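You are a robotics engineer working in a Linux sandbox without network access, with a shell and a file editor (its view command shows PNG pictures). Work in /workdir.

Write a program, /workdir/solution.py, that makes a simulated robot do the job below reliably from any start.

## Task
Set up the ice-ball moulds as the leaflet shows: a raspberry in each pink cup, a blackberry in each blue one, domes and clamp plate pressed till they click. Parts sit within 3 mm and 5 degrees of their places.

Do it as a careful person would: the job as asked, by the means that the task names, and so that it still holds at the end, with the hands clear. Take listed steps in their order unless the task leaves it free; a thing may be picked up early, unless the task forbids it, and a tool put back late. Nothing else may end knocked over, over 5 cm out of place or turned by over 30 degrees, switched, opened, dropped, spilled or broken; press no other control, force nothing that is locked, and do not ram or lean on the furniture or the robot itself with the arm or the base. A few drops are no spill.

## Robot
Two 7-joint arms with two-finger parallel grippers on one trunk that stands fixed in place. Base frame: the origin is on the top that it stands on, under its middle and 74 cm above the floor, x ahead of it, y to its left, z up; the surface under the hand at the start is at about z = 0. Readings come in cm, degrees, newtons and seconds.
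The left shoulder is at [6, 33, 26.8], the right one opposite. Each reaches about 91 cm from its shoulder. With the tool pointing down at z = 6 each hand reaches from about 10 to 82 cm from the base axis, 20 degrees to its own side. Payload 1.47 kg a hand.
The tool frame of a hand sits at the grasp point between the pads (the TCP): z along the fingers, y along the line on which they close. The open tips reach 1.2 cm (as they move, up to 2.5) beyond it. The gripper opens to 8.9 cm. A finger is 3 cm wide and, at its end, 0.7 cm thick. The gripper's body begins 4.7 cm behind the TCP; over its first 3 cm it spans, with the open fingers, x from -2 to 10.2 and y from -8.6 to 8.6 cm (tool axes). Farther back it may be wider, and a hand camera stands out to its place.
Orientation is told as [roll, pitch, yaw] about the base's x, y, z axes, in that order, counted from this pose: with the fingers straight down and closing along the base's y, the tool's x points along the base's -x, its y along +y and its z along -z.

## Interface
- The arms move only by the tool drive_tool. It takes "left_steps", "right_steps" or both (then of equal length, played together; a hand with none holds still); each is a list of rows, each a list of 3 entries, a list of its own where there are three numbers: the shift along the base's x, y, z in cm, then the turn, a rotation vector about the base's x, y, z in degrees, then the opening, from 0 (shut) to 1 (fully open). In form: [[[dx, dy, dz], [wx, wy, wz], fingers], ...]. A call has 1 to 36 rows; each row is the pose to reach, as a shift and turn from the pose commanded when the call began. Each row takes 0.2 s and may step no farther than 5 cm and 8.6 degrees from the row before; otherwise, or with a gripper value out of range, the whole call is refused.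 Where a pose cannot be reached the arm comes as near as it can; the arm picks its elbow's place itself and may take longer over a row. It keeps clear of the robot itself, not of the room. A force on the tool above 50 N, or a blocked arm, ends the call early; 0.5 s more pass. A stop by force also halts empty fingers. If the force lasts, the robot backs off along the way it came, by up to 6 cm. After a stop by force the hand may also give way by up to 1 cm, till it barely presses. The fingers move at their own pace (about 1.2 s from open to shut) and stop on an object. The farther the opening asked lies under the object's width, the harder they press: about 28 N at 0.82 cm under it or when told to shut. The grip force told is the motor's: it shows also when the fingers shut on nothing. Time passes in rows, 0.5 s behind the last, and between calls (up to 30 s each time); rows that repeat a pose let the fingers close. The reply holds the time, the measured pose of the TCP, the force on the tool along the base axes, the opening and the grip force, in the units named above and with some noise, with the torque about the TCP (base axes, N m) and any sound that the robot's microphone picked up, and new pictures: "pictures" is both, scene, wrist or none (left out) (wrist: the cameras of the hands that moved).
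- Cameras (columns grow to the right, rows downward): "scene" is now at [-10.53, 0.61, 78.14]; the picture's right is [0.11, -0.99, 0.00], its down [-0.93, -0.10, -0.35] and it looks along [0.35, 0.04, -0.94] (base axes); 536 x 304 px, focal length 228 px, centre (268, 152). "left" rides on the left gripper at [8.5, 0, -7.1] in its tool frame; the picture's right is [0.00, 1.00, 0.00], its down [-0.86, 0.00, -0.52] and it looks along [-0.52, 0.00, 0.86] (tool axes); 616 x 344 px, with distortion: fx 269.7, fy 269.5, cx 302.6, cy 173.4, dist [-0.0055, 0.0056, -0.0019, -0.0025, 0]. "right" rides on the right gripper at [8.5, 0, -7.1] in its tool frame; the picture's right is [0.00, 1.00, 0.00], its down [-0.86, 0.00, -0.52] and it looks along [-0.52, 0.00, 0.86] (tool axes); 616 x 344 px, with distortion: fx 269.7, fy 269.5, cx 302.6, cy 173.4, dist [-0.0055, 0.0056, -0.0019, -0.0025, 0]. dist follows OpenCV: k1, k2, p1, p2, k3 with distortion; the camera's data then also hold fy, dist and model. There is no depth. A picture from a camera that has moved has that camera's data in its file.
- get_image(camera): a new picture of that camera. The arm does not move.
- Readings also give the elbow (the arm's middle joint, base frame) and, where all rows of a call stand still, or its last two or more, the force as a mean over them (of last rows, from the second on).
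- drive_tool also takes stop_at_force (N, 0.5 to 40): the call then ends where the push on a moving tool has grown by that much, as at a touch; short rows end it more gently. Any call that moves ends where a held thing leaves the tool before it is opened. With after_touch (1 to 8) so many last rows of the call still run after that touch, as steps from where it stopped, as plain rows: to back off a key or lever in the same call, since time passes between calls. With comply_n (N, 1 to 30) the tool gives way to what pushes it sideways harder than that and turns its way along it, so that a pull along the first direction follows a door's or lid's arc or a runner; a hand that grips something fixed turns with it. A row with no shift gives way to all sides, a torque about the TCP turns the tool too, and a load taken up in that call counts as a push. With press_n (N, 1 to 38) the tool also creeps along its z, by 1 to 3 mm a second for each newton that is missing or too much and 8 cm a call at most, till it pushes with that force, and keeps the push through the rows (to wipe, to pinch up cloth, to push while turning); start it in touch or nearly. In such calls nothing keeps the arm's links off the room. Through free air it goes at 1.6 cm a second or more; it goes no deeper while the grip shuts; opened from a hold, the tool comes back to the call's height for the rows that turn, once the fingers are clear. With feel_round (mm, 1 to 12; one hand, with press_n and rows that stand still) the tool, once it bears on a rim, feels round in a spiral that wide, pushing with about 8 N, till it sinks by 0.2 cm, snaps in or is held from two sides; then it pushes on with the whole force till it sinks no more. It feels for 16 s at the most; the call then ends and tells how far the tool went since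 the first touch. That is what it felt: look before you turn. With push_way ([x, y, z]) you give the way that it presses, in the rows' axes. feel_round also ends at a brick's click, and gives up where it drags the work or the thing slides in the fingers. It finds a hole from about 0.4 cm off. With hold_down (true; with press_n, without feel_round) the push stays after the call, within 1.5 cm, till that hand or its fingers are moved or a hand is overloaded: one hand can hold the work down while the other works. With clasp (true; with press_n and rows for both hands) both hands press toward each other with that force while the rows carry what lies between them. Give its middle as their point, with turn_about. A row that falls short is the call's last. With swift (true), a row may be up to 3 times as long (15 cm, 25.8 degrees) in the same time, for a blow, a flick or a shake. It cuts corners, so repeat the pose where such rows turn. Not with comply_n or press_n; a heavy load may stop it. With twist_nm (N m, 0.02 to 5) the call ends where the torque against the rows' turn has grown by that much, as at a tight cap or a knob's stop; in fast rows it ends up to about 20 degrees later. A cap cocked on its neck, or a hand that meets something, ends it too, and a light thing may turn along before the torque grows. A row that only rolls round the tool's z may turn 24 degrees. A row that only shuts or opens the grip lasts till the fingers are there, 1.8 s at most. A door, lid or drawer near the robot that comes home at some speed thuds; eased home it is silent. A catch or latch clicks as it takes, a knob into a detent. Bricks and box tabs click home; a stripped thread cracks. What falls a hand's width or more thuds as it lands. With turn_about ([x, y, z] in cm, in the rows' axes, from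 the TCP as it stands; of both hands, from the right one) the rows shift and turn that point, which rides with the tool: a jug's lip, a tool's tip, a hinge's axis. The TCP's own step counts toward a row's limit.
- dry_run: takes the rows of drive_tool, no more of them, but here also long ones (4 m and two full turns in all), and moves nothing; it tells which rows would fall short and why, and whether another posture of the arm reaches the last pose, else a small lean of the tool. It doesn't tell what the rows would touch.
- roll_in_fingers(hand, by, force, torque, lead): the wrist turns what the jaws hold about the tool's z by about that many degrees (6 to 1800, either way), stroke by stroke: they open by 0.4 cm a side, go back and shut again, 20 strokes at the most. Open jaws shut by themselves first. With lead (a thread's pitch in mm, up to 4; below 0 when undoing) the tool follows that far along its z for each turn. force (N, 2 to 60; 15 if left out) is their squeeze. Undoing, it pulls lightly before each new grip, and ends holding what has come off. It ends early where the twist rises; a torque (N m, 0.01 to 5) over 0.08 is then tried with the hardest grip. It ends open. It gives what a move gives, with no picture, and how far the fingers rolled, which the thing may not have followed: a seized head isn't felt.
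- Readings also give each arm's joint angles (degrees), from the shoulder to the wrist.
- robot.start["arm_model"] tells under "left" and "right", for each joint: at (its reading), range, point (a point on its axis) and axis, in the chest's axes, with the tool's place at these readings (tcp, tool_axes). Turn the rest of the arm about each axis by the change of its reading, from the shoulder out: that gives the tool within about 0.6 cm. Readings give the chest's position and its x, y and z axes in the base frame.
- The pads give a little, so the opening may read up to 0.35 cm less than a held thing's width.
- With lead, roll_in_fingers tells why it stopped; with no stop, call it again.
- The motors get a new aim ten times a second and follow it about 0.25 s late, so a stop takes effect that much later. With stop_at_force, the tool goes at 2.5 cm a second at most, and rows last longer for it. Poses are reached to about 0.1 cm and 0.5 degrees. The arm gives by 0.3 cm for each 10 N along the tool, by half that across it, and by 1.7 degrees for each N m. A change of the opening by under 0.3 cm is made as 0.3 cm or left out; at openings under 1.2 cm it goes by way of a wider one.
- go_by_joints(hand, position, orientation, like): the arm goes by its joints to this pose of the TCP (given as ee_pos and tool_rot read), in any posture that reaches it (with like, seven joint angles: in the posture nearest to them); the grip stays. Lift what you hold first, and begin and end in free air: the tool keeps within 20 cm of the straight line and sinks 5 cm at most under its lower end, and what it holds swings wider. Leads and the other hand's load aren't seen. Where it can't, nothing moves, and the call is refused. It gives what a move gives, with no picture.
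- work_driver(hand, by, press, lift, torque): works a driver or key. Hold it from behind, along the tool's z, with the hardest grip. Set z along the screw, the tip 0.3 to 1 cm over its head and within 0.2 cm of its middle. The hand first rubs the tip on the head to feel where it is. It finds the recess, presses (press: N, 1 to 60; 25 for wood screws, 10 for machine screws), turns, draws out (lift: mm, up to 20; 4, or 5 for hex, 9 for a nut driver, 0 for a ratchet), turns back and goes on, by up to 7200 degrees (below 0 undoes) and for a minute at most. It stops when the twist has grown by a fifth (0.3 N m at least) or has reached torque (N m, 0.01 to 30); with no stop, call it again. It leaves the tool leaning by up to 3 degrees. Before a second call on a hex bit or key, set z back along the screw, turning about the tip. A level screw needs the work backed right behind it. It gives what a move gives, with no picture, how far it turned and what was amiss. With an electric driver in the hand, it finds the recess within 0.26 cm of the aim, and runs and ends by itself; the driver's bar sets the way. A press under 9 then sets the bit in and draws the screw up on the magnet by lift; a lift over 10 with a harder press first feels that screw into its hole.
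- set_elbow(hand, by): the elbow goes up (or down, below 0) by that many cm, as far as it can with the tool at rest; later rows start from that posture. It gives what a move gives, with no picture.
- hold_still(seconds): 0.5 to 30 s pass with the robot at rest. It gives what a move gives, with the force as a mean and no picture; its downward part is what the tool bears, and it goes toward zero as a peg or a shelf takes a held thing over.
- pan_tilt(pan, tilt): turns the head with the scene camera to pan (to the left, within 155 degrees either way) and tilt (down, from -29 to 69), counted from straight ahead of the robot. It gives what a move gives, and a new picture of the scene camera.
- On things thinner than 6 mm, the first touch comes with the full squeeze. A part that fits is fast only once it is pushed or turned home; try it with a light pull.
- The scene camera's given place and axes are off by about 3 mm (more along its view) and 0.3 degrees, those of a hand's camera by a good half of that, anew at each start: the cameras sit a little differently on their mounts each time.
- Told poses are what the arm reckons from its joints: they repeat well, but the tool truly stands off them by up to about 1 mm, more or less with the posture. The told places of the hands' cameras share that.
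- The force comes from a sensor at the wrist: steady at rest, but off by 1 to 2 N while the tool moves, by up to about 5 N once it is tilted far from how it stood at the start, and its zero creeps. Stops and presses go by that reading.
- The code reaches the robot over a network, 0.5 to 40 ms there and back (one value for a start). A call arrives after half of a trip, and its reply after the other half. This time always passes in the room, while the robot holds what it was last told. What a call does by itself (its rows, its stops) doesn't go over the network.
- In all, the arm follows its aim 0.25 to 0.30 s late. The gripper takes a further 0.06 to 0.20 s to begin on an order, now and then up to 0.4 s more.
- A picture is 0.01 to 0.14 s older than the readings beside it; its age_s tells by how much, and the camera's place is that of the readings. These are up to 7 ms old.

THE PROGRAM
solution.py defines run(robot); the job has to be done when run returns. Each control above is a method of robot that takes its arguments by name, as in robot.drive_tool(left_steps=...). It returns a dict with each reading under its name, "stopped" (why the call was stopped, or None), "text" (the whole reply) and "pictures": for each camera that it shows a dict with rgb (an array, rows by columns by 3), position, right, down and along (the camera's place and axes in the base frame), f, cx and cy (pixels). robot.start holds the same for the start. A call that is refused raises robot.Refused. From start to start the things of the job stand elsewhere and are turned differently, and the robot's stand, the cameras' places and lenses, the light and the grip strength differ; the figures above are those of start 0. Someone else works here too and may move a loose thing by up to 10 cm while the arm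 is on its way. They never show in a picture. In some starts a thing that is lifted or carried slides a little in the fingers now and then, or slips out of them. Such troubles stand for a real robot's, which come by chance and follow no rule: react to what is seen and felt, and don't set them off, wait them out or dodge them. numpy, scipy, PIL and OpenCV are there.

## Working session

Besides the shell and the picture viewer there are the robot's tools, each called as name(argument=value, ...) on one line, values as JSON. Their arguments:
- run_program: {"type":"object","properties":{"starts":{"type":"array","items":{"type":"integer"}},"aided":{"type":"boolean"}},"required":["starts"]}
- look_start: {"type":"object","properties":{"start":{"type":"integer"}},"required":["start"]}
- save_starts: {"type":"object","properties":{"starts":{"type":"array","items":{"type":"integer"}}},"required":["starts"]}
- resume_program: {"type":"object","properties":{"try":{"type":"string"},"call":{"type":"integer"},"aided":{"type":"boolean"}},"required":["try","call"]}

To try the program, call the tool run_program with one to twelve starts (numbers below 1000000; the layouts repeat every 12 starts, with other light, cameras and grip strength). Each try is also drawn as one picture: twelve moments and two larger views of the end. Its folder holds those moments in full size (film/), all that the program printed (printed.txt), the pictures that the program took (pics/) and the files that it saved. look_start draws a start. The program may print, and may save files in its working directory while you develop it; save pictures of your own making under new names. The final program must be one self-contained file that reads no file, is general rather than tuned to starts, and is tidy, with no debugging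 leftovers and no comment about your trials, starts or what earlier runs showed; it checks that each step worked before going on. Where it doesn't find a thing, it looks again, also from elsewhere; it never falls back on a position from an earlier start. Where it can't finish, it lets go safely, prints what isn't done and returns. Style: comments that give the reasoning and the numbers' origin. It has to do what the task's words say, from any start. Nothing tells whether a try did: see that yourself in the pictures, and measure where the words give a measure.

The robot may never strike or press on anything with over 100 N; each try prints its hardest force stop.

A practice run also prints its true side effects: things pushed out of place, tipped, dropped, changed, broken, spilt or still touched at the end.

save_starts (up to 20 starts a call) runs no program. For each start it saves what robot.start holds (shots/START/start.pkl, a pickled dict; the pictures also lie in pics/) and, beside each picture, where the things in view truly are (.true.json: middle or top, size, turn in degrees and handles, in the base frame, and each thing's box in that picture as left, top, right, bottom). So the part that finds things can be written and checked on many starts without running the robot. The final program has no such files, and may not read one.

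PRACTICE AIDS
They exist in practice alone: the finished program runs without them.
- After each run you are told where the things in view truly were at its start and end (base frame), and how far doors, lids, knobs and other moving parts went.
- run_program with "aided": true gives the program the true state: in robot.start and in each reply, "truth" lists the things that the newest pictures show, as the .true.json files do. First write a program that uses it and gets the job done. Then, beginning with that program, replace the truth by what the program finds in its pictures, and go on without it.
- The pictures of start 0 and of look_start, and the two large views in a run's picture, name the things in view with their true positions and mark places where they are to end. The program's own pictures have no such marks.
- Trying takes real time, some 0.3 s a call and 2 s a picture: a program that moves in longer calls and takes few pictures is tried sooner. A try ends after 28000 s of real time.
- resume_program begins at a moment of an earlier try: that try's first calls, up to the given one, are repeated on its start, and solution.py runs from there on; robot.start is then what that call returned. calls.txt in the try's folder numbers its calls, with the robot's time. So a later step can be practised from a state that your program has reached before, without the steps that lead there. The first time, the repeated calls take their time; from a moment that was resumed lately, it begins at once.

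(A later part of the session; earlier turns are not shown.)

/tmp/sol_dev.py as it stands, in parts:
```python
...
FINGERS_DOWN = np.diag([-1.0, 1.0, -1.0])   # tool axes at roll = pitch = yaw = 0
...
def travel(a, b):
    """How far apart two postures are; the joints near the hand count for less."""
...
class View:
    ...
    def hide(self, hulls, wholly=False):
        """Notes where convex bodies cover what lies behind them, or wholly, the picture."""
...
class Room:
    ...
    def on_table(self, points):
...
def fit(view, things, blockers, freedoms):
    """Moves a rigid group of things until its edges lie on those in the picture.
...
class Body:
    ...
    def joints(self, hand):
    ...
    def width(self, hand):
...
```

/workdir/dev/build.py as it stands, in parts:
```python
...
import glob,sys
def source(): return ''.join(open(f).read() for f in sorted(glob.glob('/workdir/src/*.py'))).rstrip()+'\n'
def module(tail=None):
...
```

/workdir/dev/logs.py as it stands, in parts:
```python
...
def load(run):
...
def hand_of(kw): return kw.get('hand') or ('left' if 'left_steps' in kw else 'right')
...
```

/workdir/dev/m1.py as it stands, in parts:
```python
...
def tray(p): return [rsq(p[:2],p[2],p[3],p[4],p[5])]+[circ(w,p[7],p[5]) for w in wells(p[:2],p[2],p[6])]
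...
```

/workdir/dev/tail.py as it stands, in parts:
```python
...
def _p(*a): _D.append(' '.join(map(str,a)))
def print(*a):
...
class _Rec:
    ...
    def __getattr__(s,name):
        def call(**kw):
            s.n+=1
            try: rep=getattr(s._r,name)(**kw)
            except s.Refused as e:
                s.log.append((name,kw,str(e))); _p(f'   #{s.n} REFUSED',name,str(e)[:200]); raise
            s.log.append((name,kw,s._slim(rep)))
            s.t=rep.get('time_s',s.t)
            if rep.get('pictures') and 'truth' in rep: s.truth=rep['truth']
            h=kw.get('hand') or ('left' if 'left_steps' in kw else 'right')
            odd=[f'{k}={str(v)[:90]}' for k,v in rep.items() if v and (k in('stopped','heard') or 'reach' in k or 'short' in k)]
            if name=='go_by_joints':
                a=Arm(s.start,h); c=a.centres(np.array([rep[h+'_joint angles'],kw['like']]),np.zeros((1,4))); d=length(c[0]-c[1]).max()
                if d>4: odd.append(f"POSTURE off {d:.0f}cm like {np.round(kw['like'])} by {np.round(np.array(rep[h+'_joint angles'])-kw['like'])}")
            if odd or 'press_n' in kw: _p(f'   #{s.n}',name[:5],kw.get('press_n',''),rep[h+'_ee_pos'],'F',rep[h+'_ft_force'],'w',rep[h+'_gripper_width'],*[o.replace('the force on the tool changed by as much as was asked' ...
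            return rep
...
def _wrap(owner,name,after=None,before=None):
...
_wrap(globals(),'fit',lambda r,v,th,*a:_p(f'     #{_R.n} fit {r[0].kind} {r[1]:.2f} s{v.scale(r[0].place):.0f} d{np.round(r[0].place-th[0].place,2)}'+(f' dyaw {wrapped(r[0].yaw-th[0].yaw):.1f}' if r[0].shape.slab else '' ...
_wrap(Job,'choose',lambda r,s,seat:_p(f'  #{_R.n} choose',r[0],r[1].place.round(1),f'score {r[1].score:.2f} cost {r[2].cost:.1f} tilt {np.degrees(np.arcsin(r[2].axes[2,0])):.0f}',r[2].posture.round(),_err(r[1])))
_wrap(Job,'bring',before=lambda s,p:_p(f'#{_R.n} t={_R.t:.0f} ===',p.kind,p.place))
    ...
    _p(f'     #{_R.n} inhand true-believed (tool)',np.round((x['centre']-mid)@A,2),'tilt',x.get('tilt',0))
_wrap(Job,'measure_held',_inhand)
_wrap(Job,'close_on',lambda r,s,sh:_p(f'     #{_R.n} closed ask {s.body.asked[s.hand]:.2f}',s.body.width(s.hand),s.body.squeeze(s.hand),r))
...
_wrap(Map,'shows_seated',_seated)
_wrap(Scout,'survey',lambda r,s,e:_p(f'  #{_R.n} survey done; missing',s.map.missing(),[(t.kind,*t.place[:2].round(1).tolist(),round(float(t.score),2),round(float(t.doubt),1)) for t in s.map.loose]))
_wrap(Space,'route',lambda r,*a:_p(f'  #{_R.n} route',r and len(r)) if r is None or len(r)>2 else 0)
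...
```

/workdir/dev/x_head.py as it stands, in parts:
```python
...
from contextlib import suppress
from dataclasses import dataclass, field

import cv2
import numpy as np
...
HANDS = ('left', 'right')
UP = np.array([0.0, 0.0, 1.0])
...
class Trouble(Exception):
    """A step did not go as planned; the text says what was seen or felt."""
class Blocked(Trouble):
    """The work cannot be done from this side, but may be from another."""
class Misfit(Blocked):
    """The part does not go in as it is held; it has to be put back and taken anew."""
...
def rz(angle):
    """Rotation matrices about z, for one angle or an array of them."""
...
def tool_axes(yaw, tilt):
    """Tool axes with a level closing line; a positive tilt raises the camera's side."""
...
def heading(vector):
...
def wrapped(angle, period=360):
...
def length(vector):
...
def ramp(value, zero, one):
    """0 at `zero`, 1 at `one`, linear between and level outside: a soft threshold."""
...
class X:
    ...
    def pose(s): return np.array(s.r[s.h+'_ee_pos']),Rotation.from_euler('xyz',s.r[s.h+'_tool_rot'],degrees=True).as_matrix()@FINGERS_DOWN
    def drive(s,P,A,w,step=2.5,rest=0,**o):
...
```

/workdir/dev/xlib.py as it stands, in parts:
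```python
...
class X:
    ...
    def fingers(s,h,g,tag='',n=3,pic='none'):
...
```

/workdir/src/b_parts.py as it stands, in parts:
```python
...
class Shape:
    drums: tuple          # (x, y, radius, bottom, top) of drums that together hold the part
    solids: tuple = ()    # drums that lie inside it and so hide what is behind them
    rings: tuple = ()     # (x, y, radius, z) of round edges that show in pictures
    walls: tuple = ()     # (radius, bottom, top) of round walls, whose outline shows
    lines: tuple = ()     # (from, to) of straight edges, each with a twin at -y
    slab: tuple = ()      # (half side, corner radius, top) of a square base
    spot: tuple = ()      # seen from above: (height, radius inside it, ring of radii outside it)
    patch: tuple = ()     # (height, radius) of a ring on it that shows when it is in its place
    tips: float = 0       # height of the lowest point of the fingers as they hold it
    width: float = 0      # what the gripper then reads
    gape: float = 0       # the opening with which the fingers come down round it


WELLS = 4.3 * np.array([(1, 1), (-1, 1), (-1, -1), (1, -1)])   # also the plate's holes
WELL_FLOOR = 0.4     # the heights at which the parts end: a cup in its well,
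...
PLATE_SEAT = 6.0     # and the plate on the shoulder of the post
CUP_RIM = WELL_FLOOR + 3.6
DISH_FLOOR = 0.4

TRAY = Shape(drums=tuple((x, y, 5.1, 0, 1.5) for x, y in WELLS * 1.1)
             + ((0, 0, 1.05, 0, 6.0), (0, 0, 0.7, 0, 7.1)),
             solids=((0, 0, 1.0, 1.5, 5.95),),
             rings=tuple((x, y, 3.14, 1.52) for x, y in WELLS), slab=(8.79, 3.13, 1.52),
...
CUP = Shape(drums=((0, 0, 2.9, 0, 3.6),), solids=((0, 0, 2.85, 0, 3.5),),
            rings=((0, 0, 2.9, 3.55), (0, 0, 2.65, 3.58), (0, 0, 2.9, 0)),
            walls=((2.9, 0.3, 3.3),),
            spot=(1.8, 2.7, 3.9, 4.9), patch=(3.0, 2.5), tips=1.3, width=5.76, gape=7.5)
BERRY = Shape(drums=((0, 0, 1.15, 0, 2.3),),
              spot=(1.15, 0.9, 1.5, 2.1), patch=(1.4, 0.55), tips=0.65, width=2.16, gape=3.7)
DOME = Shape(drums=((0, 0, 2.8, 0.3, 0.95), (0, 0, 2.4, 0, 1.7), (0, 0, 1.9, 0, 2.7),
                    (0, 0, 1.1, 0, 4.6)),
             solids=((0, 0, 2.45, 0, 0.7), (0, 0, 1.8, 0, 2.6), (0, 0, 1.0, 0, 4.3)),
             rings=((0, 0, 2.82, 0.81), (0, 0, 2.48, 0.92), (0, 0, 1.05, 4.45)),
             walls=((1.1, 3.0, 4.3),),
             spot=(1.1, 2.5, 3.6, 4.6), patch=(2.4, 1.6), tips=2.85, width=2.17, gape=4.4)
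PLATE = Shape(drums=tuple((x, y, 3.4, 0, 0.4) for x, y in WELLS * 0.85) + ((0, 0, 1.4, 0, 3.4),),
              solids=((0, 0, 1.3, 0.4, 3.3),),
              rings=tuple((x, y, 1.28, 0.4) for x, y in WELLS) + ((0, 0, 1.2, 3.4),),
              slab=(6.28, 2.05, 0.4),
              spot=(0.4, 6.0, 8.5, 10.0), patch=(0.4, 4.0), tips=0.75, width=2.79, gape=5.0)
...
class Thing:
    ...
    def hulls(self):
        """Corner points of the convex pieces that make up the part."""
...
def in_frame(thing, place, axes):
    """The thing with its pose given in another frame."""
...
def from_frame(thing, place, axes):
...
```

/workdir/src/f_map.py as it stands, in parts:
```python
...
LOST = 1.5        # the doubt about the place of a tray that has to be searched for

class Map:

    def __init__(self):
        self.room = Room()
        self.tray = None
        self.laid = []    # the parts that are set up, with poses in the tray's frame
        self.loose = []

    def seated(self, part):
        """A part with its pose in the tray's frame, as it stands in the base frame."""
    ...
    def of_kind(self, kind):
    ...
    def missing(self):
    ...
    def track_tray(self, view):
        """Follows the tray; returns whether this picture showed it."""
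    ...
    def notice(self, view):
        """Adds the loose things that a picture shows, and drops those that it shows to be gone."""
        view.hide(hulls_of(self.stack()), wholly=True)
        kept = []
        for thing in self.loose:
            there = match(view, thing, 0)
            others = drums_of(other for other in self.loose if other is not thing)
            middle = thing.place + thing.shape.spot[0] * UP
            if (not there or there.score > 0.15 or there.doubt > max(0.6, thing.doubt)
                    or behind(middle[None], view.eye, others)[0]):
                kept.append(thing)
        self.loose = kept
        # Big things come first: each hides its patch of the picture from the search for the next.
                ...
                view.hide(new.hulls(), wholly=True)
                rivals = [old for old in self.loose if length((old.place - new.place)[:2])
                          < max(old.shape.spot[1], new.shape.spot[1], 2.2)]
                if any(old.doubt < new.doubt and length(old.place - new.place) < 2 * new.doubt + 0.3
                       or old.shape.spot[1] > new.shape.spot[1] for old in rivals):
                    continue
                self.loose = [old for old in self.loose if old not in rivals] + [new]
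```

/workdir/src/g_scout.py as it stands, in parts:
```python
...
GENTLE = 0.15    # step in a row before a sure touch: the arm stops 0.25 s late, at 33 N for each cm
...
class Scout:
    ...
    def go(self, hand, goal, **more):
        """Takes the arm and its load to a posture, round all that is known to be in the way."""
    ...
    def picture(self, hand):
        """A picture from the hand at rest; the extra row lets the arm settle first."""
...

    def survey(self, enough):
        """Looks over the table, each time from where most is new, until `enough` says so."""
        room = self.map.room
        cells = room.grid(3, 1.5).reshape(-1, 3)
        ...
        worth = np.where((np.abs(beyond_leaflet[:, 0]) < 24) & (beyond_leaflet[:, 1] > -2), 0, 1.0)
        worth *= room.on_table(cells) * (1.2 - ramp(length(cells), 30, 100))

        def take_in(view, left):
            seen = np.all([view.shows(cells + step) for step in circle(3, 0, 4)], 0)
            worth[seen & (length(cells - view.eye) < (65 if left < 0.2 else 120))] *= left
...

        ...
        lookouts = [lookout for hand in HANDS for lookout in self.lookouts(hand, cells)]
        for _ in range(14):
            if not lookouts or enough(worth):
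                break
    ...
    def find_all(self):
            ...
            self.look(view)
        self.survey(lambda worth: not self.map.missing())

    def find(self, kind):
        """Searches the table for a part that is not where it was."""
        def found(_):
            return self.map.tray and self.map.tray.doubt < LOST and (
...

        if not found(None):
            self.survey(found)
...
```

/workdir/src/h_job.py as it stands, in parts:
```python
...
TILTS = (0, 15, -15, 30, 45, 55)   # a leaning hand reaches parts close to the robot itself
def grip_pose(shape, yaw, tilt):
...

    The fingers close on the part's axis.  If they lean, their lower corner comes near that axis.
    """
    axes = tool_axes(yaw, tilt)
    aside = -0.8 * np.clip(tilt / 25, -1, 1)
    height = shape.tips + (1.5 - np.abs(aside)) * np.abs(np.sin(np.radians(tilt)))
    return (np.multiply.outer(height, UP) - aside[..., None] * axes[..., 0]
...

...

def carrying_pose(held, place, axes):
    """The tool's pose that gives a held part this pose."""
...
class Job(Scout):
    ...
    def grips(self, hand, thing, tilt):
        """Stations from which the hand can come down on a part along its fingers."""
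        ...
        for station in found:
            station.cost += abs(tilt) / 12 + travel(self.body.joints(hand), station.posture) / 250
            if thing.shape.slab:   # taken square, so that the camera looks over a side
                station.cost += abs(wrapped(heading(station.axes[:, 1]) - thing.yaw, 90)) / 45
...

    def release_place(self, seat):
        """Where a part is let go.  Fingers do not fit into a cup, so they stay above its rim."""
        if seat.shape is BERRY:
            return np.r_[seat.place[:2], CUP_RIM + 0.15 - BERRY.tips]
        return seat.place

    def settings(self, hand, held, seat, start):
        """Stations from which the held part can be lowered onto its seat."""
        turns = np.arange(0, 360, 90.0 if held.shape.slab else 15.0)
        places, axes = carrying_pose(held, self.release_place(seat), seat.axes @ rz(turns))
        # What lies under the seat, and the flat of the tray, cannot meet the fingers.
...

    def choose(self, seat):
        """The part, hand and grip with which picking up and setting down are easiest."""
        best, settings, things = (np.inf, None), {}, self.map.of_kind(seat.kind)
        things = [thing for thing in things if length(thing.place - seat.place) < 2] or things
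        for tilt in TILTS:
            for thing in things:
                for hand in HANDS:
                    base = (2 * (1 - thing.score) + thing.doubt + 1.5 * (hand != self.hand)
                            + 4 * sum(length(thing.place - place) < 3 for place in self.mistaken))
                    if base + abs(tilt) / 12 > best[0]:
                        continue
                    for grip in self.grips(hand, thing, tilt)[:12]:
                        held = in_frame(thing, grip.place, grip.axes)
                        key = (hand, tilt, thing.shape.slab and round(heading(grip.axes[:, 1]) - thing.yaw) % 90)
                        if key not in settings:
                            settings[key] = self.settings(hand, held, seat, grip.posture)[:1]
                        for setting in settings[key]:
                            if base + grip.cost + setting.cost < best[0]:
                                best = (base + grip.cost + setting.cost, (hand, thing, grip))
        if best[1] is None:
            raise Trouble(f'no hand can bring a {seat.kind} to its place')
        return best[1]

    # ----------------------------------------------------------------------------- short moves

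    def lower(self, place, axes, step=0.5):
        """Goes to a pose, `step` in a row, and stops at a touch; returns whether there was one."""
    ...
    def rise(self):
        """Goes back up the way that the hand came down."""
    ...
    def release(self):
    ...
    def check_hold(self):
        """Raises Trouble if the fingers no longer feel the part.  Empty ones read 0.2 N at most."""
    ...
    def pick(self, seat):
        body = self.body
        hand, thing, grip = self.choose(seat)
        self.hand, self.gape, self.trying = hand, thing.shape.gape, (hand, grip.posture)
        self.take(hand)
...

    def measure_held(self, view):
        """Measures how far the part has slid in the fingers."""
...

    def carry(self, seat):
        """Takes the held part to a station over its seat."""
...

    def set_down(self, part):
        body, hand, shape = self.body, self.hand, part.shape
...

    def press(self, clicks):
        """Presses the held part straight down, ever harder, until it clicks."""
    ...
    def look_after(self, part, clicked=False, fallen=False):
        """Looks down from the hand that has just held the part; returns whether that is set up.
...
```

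```bash
cd /workdir
python3 - <<'EOF'
import re
def sub(f,a,b):
    s=open(f).read(); assert s.count(a)==1,(f,a,s.count(a)); open(f,'w').write(s.replace(a,b))
P='src/b_parts.py'; J='src/h_job.py'; M='src/f_map.py'; G='src/g_scout.py'
sub(P,"""    gape: float = 0       # the opening with which the fingers come down round it
""","""    gape: float = 0       # the opening with which the fingers come down round it
    lean: float = 0       # the best tilt of the hand for it
""")
sub(P,"""CUP_RIM = WELL_FLOOR + 3.6
DISH_FLOOR = 0.4
""","""DISH_FLOOR = 0.4
# Upright fingers stop on the ledge in a cup, at 3.35, and a berry that falls from there topples.
# Leaning by 45 degrees, their corner has room to open this deep in the bowl: it falls 1 cm.
BOWL_REACH = 2.8
""")
sub(P,"""              spot=(1.15, 0.9, 1.5, 2.1), patch=(1.4, 0.55), tips=0.65, width=2.16, gape=3.7)""",
"""              spot=(1.15, 0.9, 1.5, 2.1), patch=(1.4, 0.55), tips=0.6, width=2.16, gape=3.7,
              lean=45)""")
sub(J,'''    The fingers close on the part's axis.  If they lean, their lower corner comes near that axis.
    """
    axes = tool_axes(yaw, tilt)
    aside = -0.8 * np.clip(tilt / 25, -1, 1)
''','''    The fingers close on the part's axis.  If they lean, their lower corner comes near that axis,
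    and for a berry right onto it.
    """
    axes, most = tool_axes(yaw, tilt), 1.5 if shape is BERRY else 0.8
    aside = -np.clip(tilt / 30, -most, most)
''')
sub(J,'''            station.cost += abs(tilt) / 12 + travel(self.body.joints(hand), station.posture) / 250
''','''            station.cost += travel(self.body.joints(hand), station.posture) / 250
''')
sub(J,'''    def release_place(self, seat):
        """Where a part is let go.  Fingers do not fit into a cup, so they stay above its rim."""
        if seat.shape is BERRY:
            return np.r_[seat.place[:2], CUP_RIM + 0.15 - BERRY.tips]
        return seat.place

''','')
sub(J,'''def carrying_pose(held, place, axes):''','''def release_place(seat):
    """Where a part is let go: in its seat, or a berry as deep in the bowl as the fingers go."""
    return np.r_[seat.place[:2], BOWL_REACH - BERRY.tips] if seat.shape is BERRY else seat.place


def carrying_pose(held, place, axes):''')
s=open(J).read().replace('self.release_place','release_place'); open(J,'w').write(s)
a=s.index('    def choose(self'); b=s.index('    # ----------------------------------------------------------------------------- short moves')
s=s[:a]+'''    def choose(self, seat):
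        """The hand, part and grip with which picking up and setting down are easiest, or None."""
        best, least, settings, things = None, np.inf, {}, self.map.of_kind(seat.kind)
        # One that has fallen into the seat is in the way of any other.
        things = [thing for thing in things if length(thing.place - seat.place) < 2] or things
        tilts = sorted(TILTS, key=lambda tilt: abs(tilt - seat.shape.lean))
        for tilt, thing, hand in product(tilts, things, HANDS):
            cost = (abs(tilt - seat.shape.lean) / 12 + 2 * (1 - thing.score) + thing.doubt
                    + 1.5 * (hand != self.hand)
                    + 4 * sum(length(thing.place - place) < 3 for place in self.mistaken))
            for grip in self.grips(hand, thing, tilt)[:12] if cost < least else ():
                # A round part is held alike from whichever side it is taken.
                turn = thing.shape.slab and round(heading(grip.axes[:, 1]) - thing.yaw) % 90
                if (hand, tilt, turn) not in settings:
                    held = in_frame(thing, grip.place, grip.axes)
                    settings[hand, tilt, turn] = self.settings(hand, held, seat, grip.posture)[:1]
                for setting in settings[hand, tilt, turn]:
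                    if cost + grip.cost + setting.cost < least:
                        best, least = (hand, thing, grip), cost + grip.cost + setting.cost
        return best

'''+s[b:]
open(J,'w').write(s)
sub('src/a_head.py','from dataclasses import dataclass, field\n','from dataclasses import dataclass, field\nfrom itertools import product\n')
sub(J,'''        hand, thing, grip = self.choose(seat)
''','''        choice = self.choose(seat)
        if not choice:
            self.look_closer([thing.place for thing in self.map.of_kind(seat.kind)])
            raise Trouble(f'no hand has room to bring a {seat.kind} to its place')
        hand, thing, grip = choice
''')
s=open(J).read()
a=s.index('    def measure_held(self'); b=s.index('    def carry(self')
s=s[:a]+'''    def measure_plate(self, view):
        """Measures how the held plate has slid and turned in the fingers."""
        place, axes = self.body.pose(self.hand)
        sink, shift = np.r_[UP, 0, 0, 0], np.r_[np.cross(axes[:, 1], UP), 0, 0, 0]
        spin, lean = np.r_[0, 0, 0, UP], np.r_[0, 0, 0, axes[:, 1]]
        found = from_frame(self.held, place, axes)
        for freedoms in ([0.8 * sink, 0.4 * shift, 9 * spin],
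                         [0.2 * sink, 0.2 * shift, spin, 5 * lean]):
            found, share = fit(view, [found], [], freedoms)
        if share > 0.4:
            self.held = in_frame(found, place, axes)

    def aim(self, part):
        """Looks at the held part and the tray; returns the part's seat and the tool's pose there."""
        view = self.picture(self.hand)
        self.check_hold()
        if part.shape is PLATE:
            self.measure_plate(view)
        now = from_frame(self.held, *self.body.pose(self.hand))
        view.hide(now.hulls(), wholly=True)
        if not self.map.track_tray(view):
            self.map.tray.doubt = LOST
            raise Blocked('the tray is not to be seen under the hand')
        seat = self.map.seated(part)
        turn = wrapped(now.yaw - seat.yaw, 90) if part.shape is PLATE else 0
        return (seat, *carrying_pose(self.held, release_place(seat), rz(now.yaw - turn)))

'''+s[b:]
a=s.index('    def set_down(self'); b=s.index('    def press(self')
s=s[:a]+'''    def enter(self, shape, place, axes):
        """Lowers the held part the last bit, by touch; returns whether it has got in."""
        body, hand = self.body, self.hand
        if shape is BERRY:
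            touched = self.lower(place, axes, GENTLE)
            if body.pose(hand)[0][2] > place[2] + 0.9:   # the fingers stand on the cup's rim
                return False
            if touched:
                body.drive(hand, body.pose(hand)[0] + 0.15 * UP)
            return True
        # A part that stops half as high as the rim or peg that it has to pass is caught on that.
        caught, clicks = place[2] + {CUP: 0.55, DOME: 0.4, PLATE: 0.6}[shape], body.clicks
        if not self.lower(place - 0.4 * UP, axes, GENTLE):
            return False
        # A round part then feels its way in.  The plate must not: it would push the domes over.
        if body.pose(hand)[0][2] > caught and shape is not PLATE:
            body.drive(hand, rest=2, press_n=8, feel_round=4, push_way=[0, 0, -1])
            self.check_hold()
        return body.pose(hand)[0][2] < caught or body.clicks > clicks

    def set_down(self, part):
        body, hand, shape = self.body, self.hand, part.shape
        expected = self.map.seated(part)
        self.carry(expected)
        seat, place, axes = self.aim(part)
        if length(seat.place - expected.place) > 1.5:
            raise Trouble('the tray has been moved')
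        body.drive(hand, np.r_[place[:2], body.pose(hand)[0][2]], axes)

        # It is aimed again from 0.8 above the rim, or the spouts, that it has to pass.
        hover = {CUP: 1.9, BERRY: 1.8, DOME: 1.5, PLATE: 2.7}[shape] * UP
        clicks = body.clicks
        for _ in range(3):
            if self.lower(place + hover, axes):
                raise Misfit(f'the {part.kind} met something above its place')
            expected, (seat, place, axes) = seat, self.aim(part)
            if length(seat.place - expected.place) > 0.8:
                raise Trouble('the tray has been moved')
            self.lower(place + hover, axes)
            # Inside a cup the fingers open no more than they must.
            self.gape = body.width(hand) + (0.35 if shape is BERRY else 1.3)
            if self.enter(shape, place, axes):
                break
        else:
            raise Misfit(f'the {part.kind} does not go down into its place')
        if shape in (DOME, PLATE):
            self.press(clicks)
        self.release()
        self.rise()
        if not self.look_after(part, clicked=shape in (DOME, PLATE)):
            raise Trouble(f'the {part.kind} is not to be seen in its place')

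'''+s[b:]
open(J,'w').write(s)
sub(M,'''                rivals = [old for old in self.loose if length((old.place - new.place)[:2])
                          < max(old.shape.spot[1], new.shape.spot[1], 2.2)]
''','''                # Two things cannot stand in one place: the bigger or better seen one is kept.
                rivals = [old for old in self.loose if length((old.place - new.place)[:2])
                          < max(old.shape.spot[1] + new.shape.spot[1], 2.2)]
''')
sub(G,'''    def survey(self, enough):
        """Looks over the table, each time from where most is new, until `enough` says so."""
''','''    def survey(self, enough, looks=14, about=()):
        """Looks over the table, each time from where most is new, until `enough` says so.

        If places are given, only what lies `about` them counts.
        """
''')
sub(G,'''        worth *= room.on_table(cells) * (1.2 - ramp(length(cells), 30, 100))
''','''        worth *= room.on_table(cells) * (1.2 - ramp(length(cells), 30, 100))
        if about:
            worth *= ramp(length(cells[:, None] - about).min(-1), 9, 4)
''')
sub(G,'''        for _ in range(14):
            if not lookouts or enough(worth):''','''        for _ in range(looks):
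            if not lookouts or enough():''')
sub(G,"self.survey(lambda worth: not self.map.missing())","self.survey(lambda: not self.map.missing())")
sub(G,'''        def found(_):''','''        def found():''')
s=open(G).read().replace('found(None)','found()')
s=s.replace('''    def find(self, kind):''','''    def look_closer(self, places):
        """Forgets what showed only faintly, and looks at these places from close by."""
        self.map.loose = [thing for thing in self.map.loose if thing.score > 0.6]
        self.survey(lambda: False, 2, places)

    def find(self, kind):''')
open(G,'w').write(s)
T='dev/tail.py'
sub(T,"_wrap(Job,'choose',lambda r,s,seat:_p(","_wrap(Job,'choose',lambda r,s,seat:r and _p(")
sub(T,"_wrap(Job,'measure_held',_inhand)","_wrap(Job,'aim',_inhand)")
sub(T,"lambda r,s,e:_p(f'  #{_R.n} survey done","lambda r,s,*e:_p(f'  #{_R.n} survey done")
sub(T,"if odd or 'press_n' in kw:","if 'feel_round' in kw: odd.append('FEEL '+str(rep.get(f'the {h} tool went since the first touch')))\n            if odd or 'press_n' in kw:")
EOF
cat dev/fake.py | head -50
```

```text
"""kinematic stand-in for planner tests: no pictures; the map is filled from truth"""
exec(open('dev/t7.py').read().split("if __name__")[0])
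def layout(s):
    tr={}
    for k in range(s,32,12):
        for c in ('scene','left','right'):
            for t in json.load(open(f'shots/{k}/pics/000_{c}.true.json'))['things']: tr[t['name'],tuple(np.round(t['centre']))]=t
    return [Thing(NAMES[t['name']],np.r_[t['centre'][:2],t['foot_top_z'][0]],rz(t['yaw'])) for t in tr.values() if t['name'] in NAMES]
for s in map(int,sys.argv[1:]):
    rb=Rb(); rb.start=st=pickle.load(open(f'shots/{s}/start.pkl','rb')); J=Job(rb); b=J.body; m=J.map; t0=time.time()
    m.room.find_leaflet([b.view(c,m.room) for c in st['pictures']]); m.room.find_table([b.view(c,m.room) for c in ('scene','left','right')])
    L=layout(s); m.tray=[t for t in L if t.kind=='tray'][0]; m.loose=[t for t in L if t.kind!='tray']
    b.readings=dict(st); segs=[0]
    tl=[0]
    def swing(h,q):
        if J.held: tl[0]=max(tl[0],np.degrees(np.arccos((b.arms[h].tool(np.linspace(b.joints(h),q,9))[1]@J.held.axes)[:,2,2].min().clip(-1,1))))
        b.readings[h+'_joint angles']=q; segs[0]+=1; return q
    b.swing=swing; print('start',s,end=' ')
    for h in HANDS: J.park(h)
    if 0:print('  park',[b.joints(h)[0] for h in HANDS],segs,'lookouts',[len(J.lookouts(h,m.room.grid(3,1.5).reshape(-1,3))) for h in HANDS],round(time.time()-t0,1)); out=[]
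    out=[]
    for part in STEPS:
        if not m.of_kind(part.kind): m.laid.append(part); continue
        t0=time.time(); segs[0]=0
        try:
            seat=m.seated(part); h,th,g=J.choose(seat); J.hand=h; tl[0]=0; J.take(h); b.readings[h+'_gripper_width']=th.shape.gape; J.go(h,g.posture); n=segs[0]
            m.loose.remove(th); held=in_frame(th,g.place,g.axes); se=J.settings(h,held,seat,g.posture)[0]
            sh=[(*c.place[:2],2.2,0,99) for c in m.stack() if th.shape is BERRY and c.shape is CUP and length((c.place-seat.place)[:2])>2]
            J.held=held; J.go(h,se.posture,shunned=sh)
            out.append(f"{part.kind[:5]} {h[0]} t{np.degrees(np.arccos(-g.axes[2,2])):.0f} c{g.cost:.1f}/{se.cost:.1f} n{n}/{segs[0]-n} T{tl[0]:.0f}")
        except Trouble as e: out.append(f'!!{e}')
        m.laid.append(part); J.held=None
    print('  ',' | '.join(o for o in out if '!!' in o or int(o.split('T')[-1])>25 or ' t0 ' not in o and ' t15 ' not in o))
```

```bash
cd /workdir && cat > dev/ed.py <<'EOF'
def sub(f,a,b):
    s=open(f).read(); assert s.count(a)==1,(f,a,s.count(a)); open(f,'w').write(s.replace(a,b))
def between(f,a,b,new):
    s=open(f).read(); i=s.index(a); j=s.index(b,i); open(f,'w').write(s[:i]+new+s[j:])
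H,P,A,D,B,M,G,J=['/workdir/src/'+n+'.py' for n in 'a_head b_parts c_arm d_see e_body f_map g_scout h_job'.split()]; T='/workdir/dev/tail.py'
EOF
python3 - <<'EOF'
exec(open('/workdir/dev/ed.py').read())
between(M,"                # Two things cannot stand","                self.loose = [old for old in self.loose if old not in rivals]",
"""                rivals = [old for old in self.loose if length((old.place - new.place)[:2])
                          < max(old.shape.spot[1] + new.shape.spot[1], 2.2)]
                if not any(outranks(old, new) for old in rivals):
    """)
sub(M,'''class Map:
''','''def outranks(old, new):
    """Whether a known thing is to be believed rather than a new sighting in its place."""
    if old.kind == new.kind:
        return old.doubt < new.doubt and length(old.place - new.place) < 2 * new.doubt + 0.3
    # Shadows and highlights on a part can look like a smaller one.
    return old.score + 0.2 * np.sign(old.shape.spot[1] - new.shape.spot[1]) > new.score


class Map:
''')
sub('/workdir/dev/fake.py',"if '!!' in o or int(o.split('T')[-1])>25 or ' t0 ' not in o and ' t15 ' not in o","if '!!' in o or int(o.split('T')[-1])>25 or o[:5] in('raspb','black')")
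EOF
tail -12 src/f_map.py; (python3 dev/fake.py 0 1 2 3 4 5 > /tmp/f1 2>&1 & python3 dev/fake.py 6 7 8 9 10 11 > /tmp/f2 2>&1; wait; cat /tmp/f1 /tmp/f2)
```

```text
        # Big things come first: each hides its patch of the picture from the search for the next.
        for kind in ('clamp plate', 'pink cup', 'blue cup', 'raspberry', 'blackberry', 'dome'):
            if sum(part.kind == kind for part in self.laid) == COUNTS[kind]:
                continue
            for new in candidates(view, self.room, kind):
                view.hide(new.hulls(), wholly=True)
                rivals = [old for old in self.loose if length((old.place - new.place)[:2])
                          < max(old.shape.spot[1] + new.shape.spot[1], 2.2)]
                if not any(outranks(old, new) for old in rivals):
                    self.loose = [old for old in self.loose if old not in rivals] + [new]


start 0    blue  l t30 c6.5/4.8 n2/1 T62 | raspb r t45 c2.4/2.6 n4/3 T20 | black r t30 c1.0/1.1 n1/1 T5 | raspb r t45 c2.2/3.3 n2/3 T44 | black l t15 c0.2/0.8 n2/3 T10
start 1    raspb r t0 c0.2/1.2 n1/1 T0 | black r t15 c1.1/1.6 n1/3 T8 | raspb r t15 c1.0/0.3 n1/2 T2
start 2    raspb r t45 c2.2/3.1 n3/2 T8 | black r t30 c1.1/1.8 n1/1 T22 | raspb r t45 c2.3/3.2 n1/3 T24 | black r t45 c0.5/2.9 n3/2 T15
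start 3    blue  r t45 c4.3/4.9 n5/4 T88 | raspb r t15 c2.3/0.8 n1/2 T1 | black r t45 c1.4/2.9 n1/1 T7 | raspb r t15 c1.6/2.1 n1/2 T10 | black r t45 c1.2/4.1 n2/3 T68
start 4    pink  l t15 c0.2/5.7 n1/1 T44 | raspb l t45 c3.8/3.8 n1/1 T0 | black l t30 c2.5/2.3 n2/3 T11 | raspb r t45 c3.2/1.5 n3/2 T8 | black r t45 c0.8/2.8 n1/2 T7
start 5    raspb l t30 c4.1/1.5 n2/2 T34 | black l t45 c3.9/2.6 n2/3 T67 | raspb l t45 c4.6/2.1 n3/3 T35 | black l t30 c3.3/0.9 n2/3 T43
start 6    raspb l t15 c1.8/0.5 n1/1 T0 | black l t45 c0.5/3.8 n1/3 T34 | raspb l t45 c1.9/3.5 n3/3 T18 | black l t15 c0.3/0.8 n1/2 T1
start 7    raspb r t30 c1.6/2.2 n2/2 T13 | black r t45 c1.0/3.3 n2/2 T33 | raspb r t0 c0.6/0.6 n2/3 T1 | black r t15 c0.3/0.4 n1/1 T0
start 8    raspb l t15 c1.9/0.4 n1/1 T0 | black l t30 c0.8/2.2 n1/2 T18 | raspb l t45 c2.0/3.3 n2/2 T59 | black l t45 c0.3/2.8 n1/2 T15
start 9    blue  r t45 c3.6/6.3 n3/3 T41 | raspb r t30 c3.8/2.6 n4/4 T45 | black r t15 c1.6/1.4 n2/2 T13 | raspb r t15 c2.2/1.0 n1/2 T10 | black r t45 c2.3/4.0 n2/3 T50
start 10    raspb r t30 c1.6/2.2 n2/2 T17 | black r t45 c0.9/3.5 n3/3 T24 | raspb r t0 c0.7/0.5 n2/2 T3 | black r t15 c0.3/0.8 n1/1 T0
start 11    raspb l t45 c1.3/3.1 n2/3 T20 | black l t45 c0.7/2.4 n1/3 T49 | raspb l t30 c1.7/0.8 n3/2 T19 | black l t45 c0.3/3.4 n1/1 T4
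```

```bash
cd /workdir && python3 dev/build.py tail && cat > dev/q2.py <<'EOF'
exec(open('dev/logs.py').read().split("if __name__=='__main__' and len")[0])
import glob,re
rows=[]
for run in sorted(g for a in sys.argv[1:] for g in glob.glob(f'runs/{a}_*')):
    L=load(run[5:]); D=open(run+'/detail.txt').read()
    for m in re.finditer(r'#(\d+) seated (\w+berry) (\w+) shown (\S+) colour (\S+)',D):
        n=int(m[1]); k=max(i for i in range(n) if not isinstance(L[i][2],str) and L[i][2].get('pictures'))
        h=hand_of(L[n][1]); g=re.findall(r'gentle \w+berry (\w+) over (\S+)',D[:m.start()])
        def near(r,P,name): 
            c=[t for t in r['truth'] if name in t['name'] and 'dish' not in t['name']]
            return min(c,key=lambda t:np.hypot(*(np.array(t['centre'])-P)[:2]))
        try: P=np.array(L[n][2][h+'_ee_pos']); A=Rotation.from_euler('xyz',L[k][2][h+'_tool_rot'],degrees=True).as_matrix()@FINGERS_DOWN; P=P+2.5*A[:,2]; b0=near(L[k][2],P,'berry'); b1=near(L[n][2],P,'berry'); c=near(L[n][2],P,'cup')
        except ValueError: print(run[-2:],n,'no truth',m[3]); continue
        F=np.array([np.cross(A[:,1],UP),A[:,1]])[:,:2]
        d=lambda b:np.round(F@(np.array(b['centre'])-c['centre'])[:2],1)
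        rows.append((round(np.degrees(np.arcsin(A[2,0]))/5)*5,run[-2:],n,m[2][:4],d(b0),b0['centre'][2],b0['tilt'],'->',d(b1),b1['centre'][2],b1['tilt'],'col',m[5],g and g[-1][0][0],g and round(float(g[-1][1])+.4,2)))
rows.sort(key=lambda r:r[:3])
for t in sorted({r[0] for r in rows}):
    R=[r for r in rows if r[0]==t]; print('tilt',t,'n',len(R),'toppled',sum(r[10]>5 for r in R),'off',sum(np.hypot(*r[8])>.29 for r in R),'touch',[r[-1] for r in R if r[-2]=='T'],'mincol',min(r[12] for r in R))
    for r in R:
        if r[10]>5 or np.hypot(*r[8])>.2 or r[6]>2: print('   ',*r[1:])
EOF
```

```text
1901 lines
```

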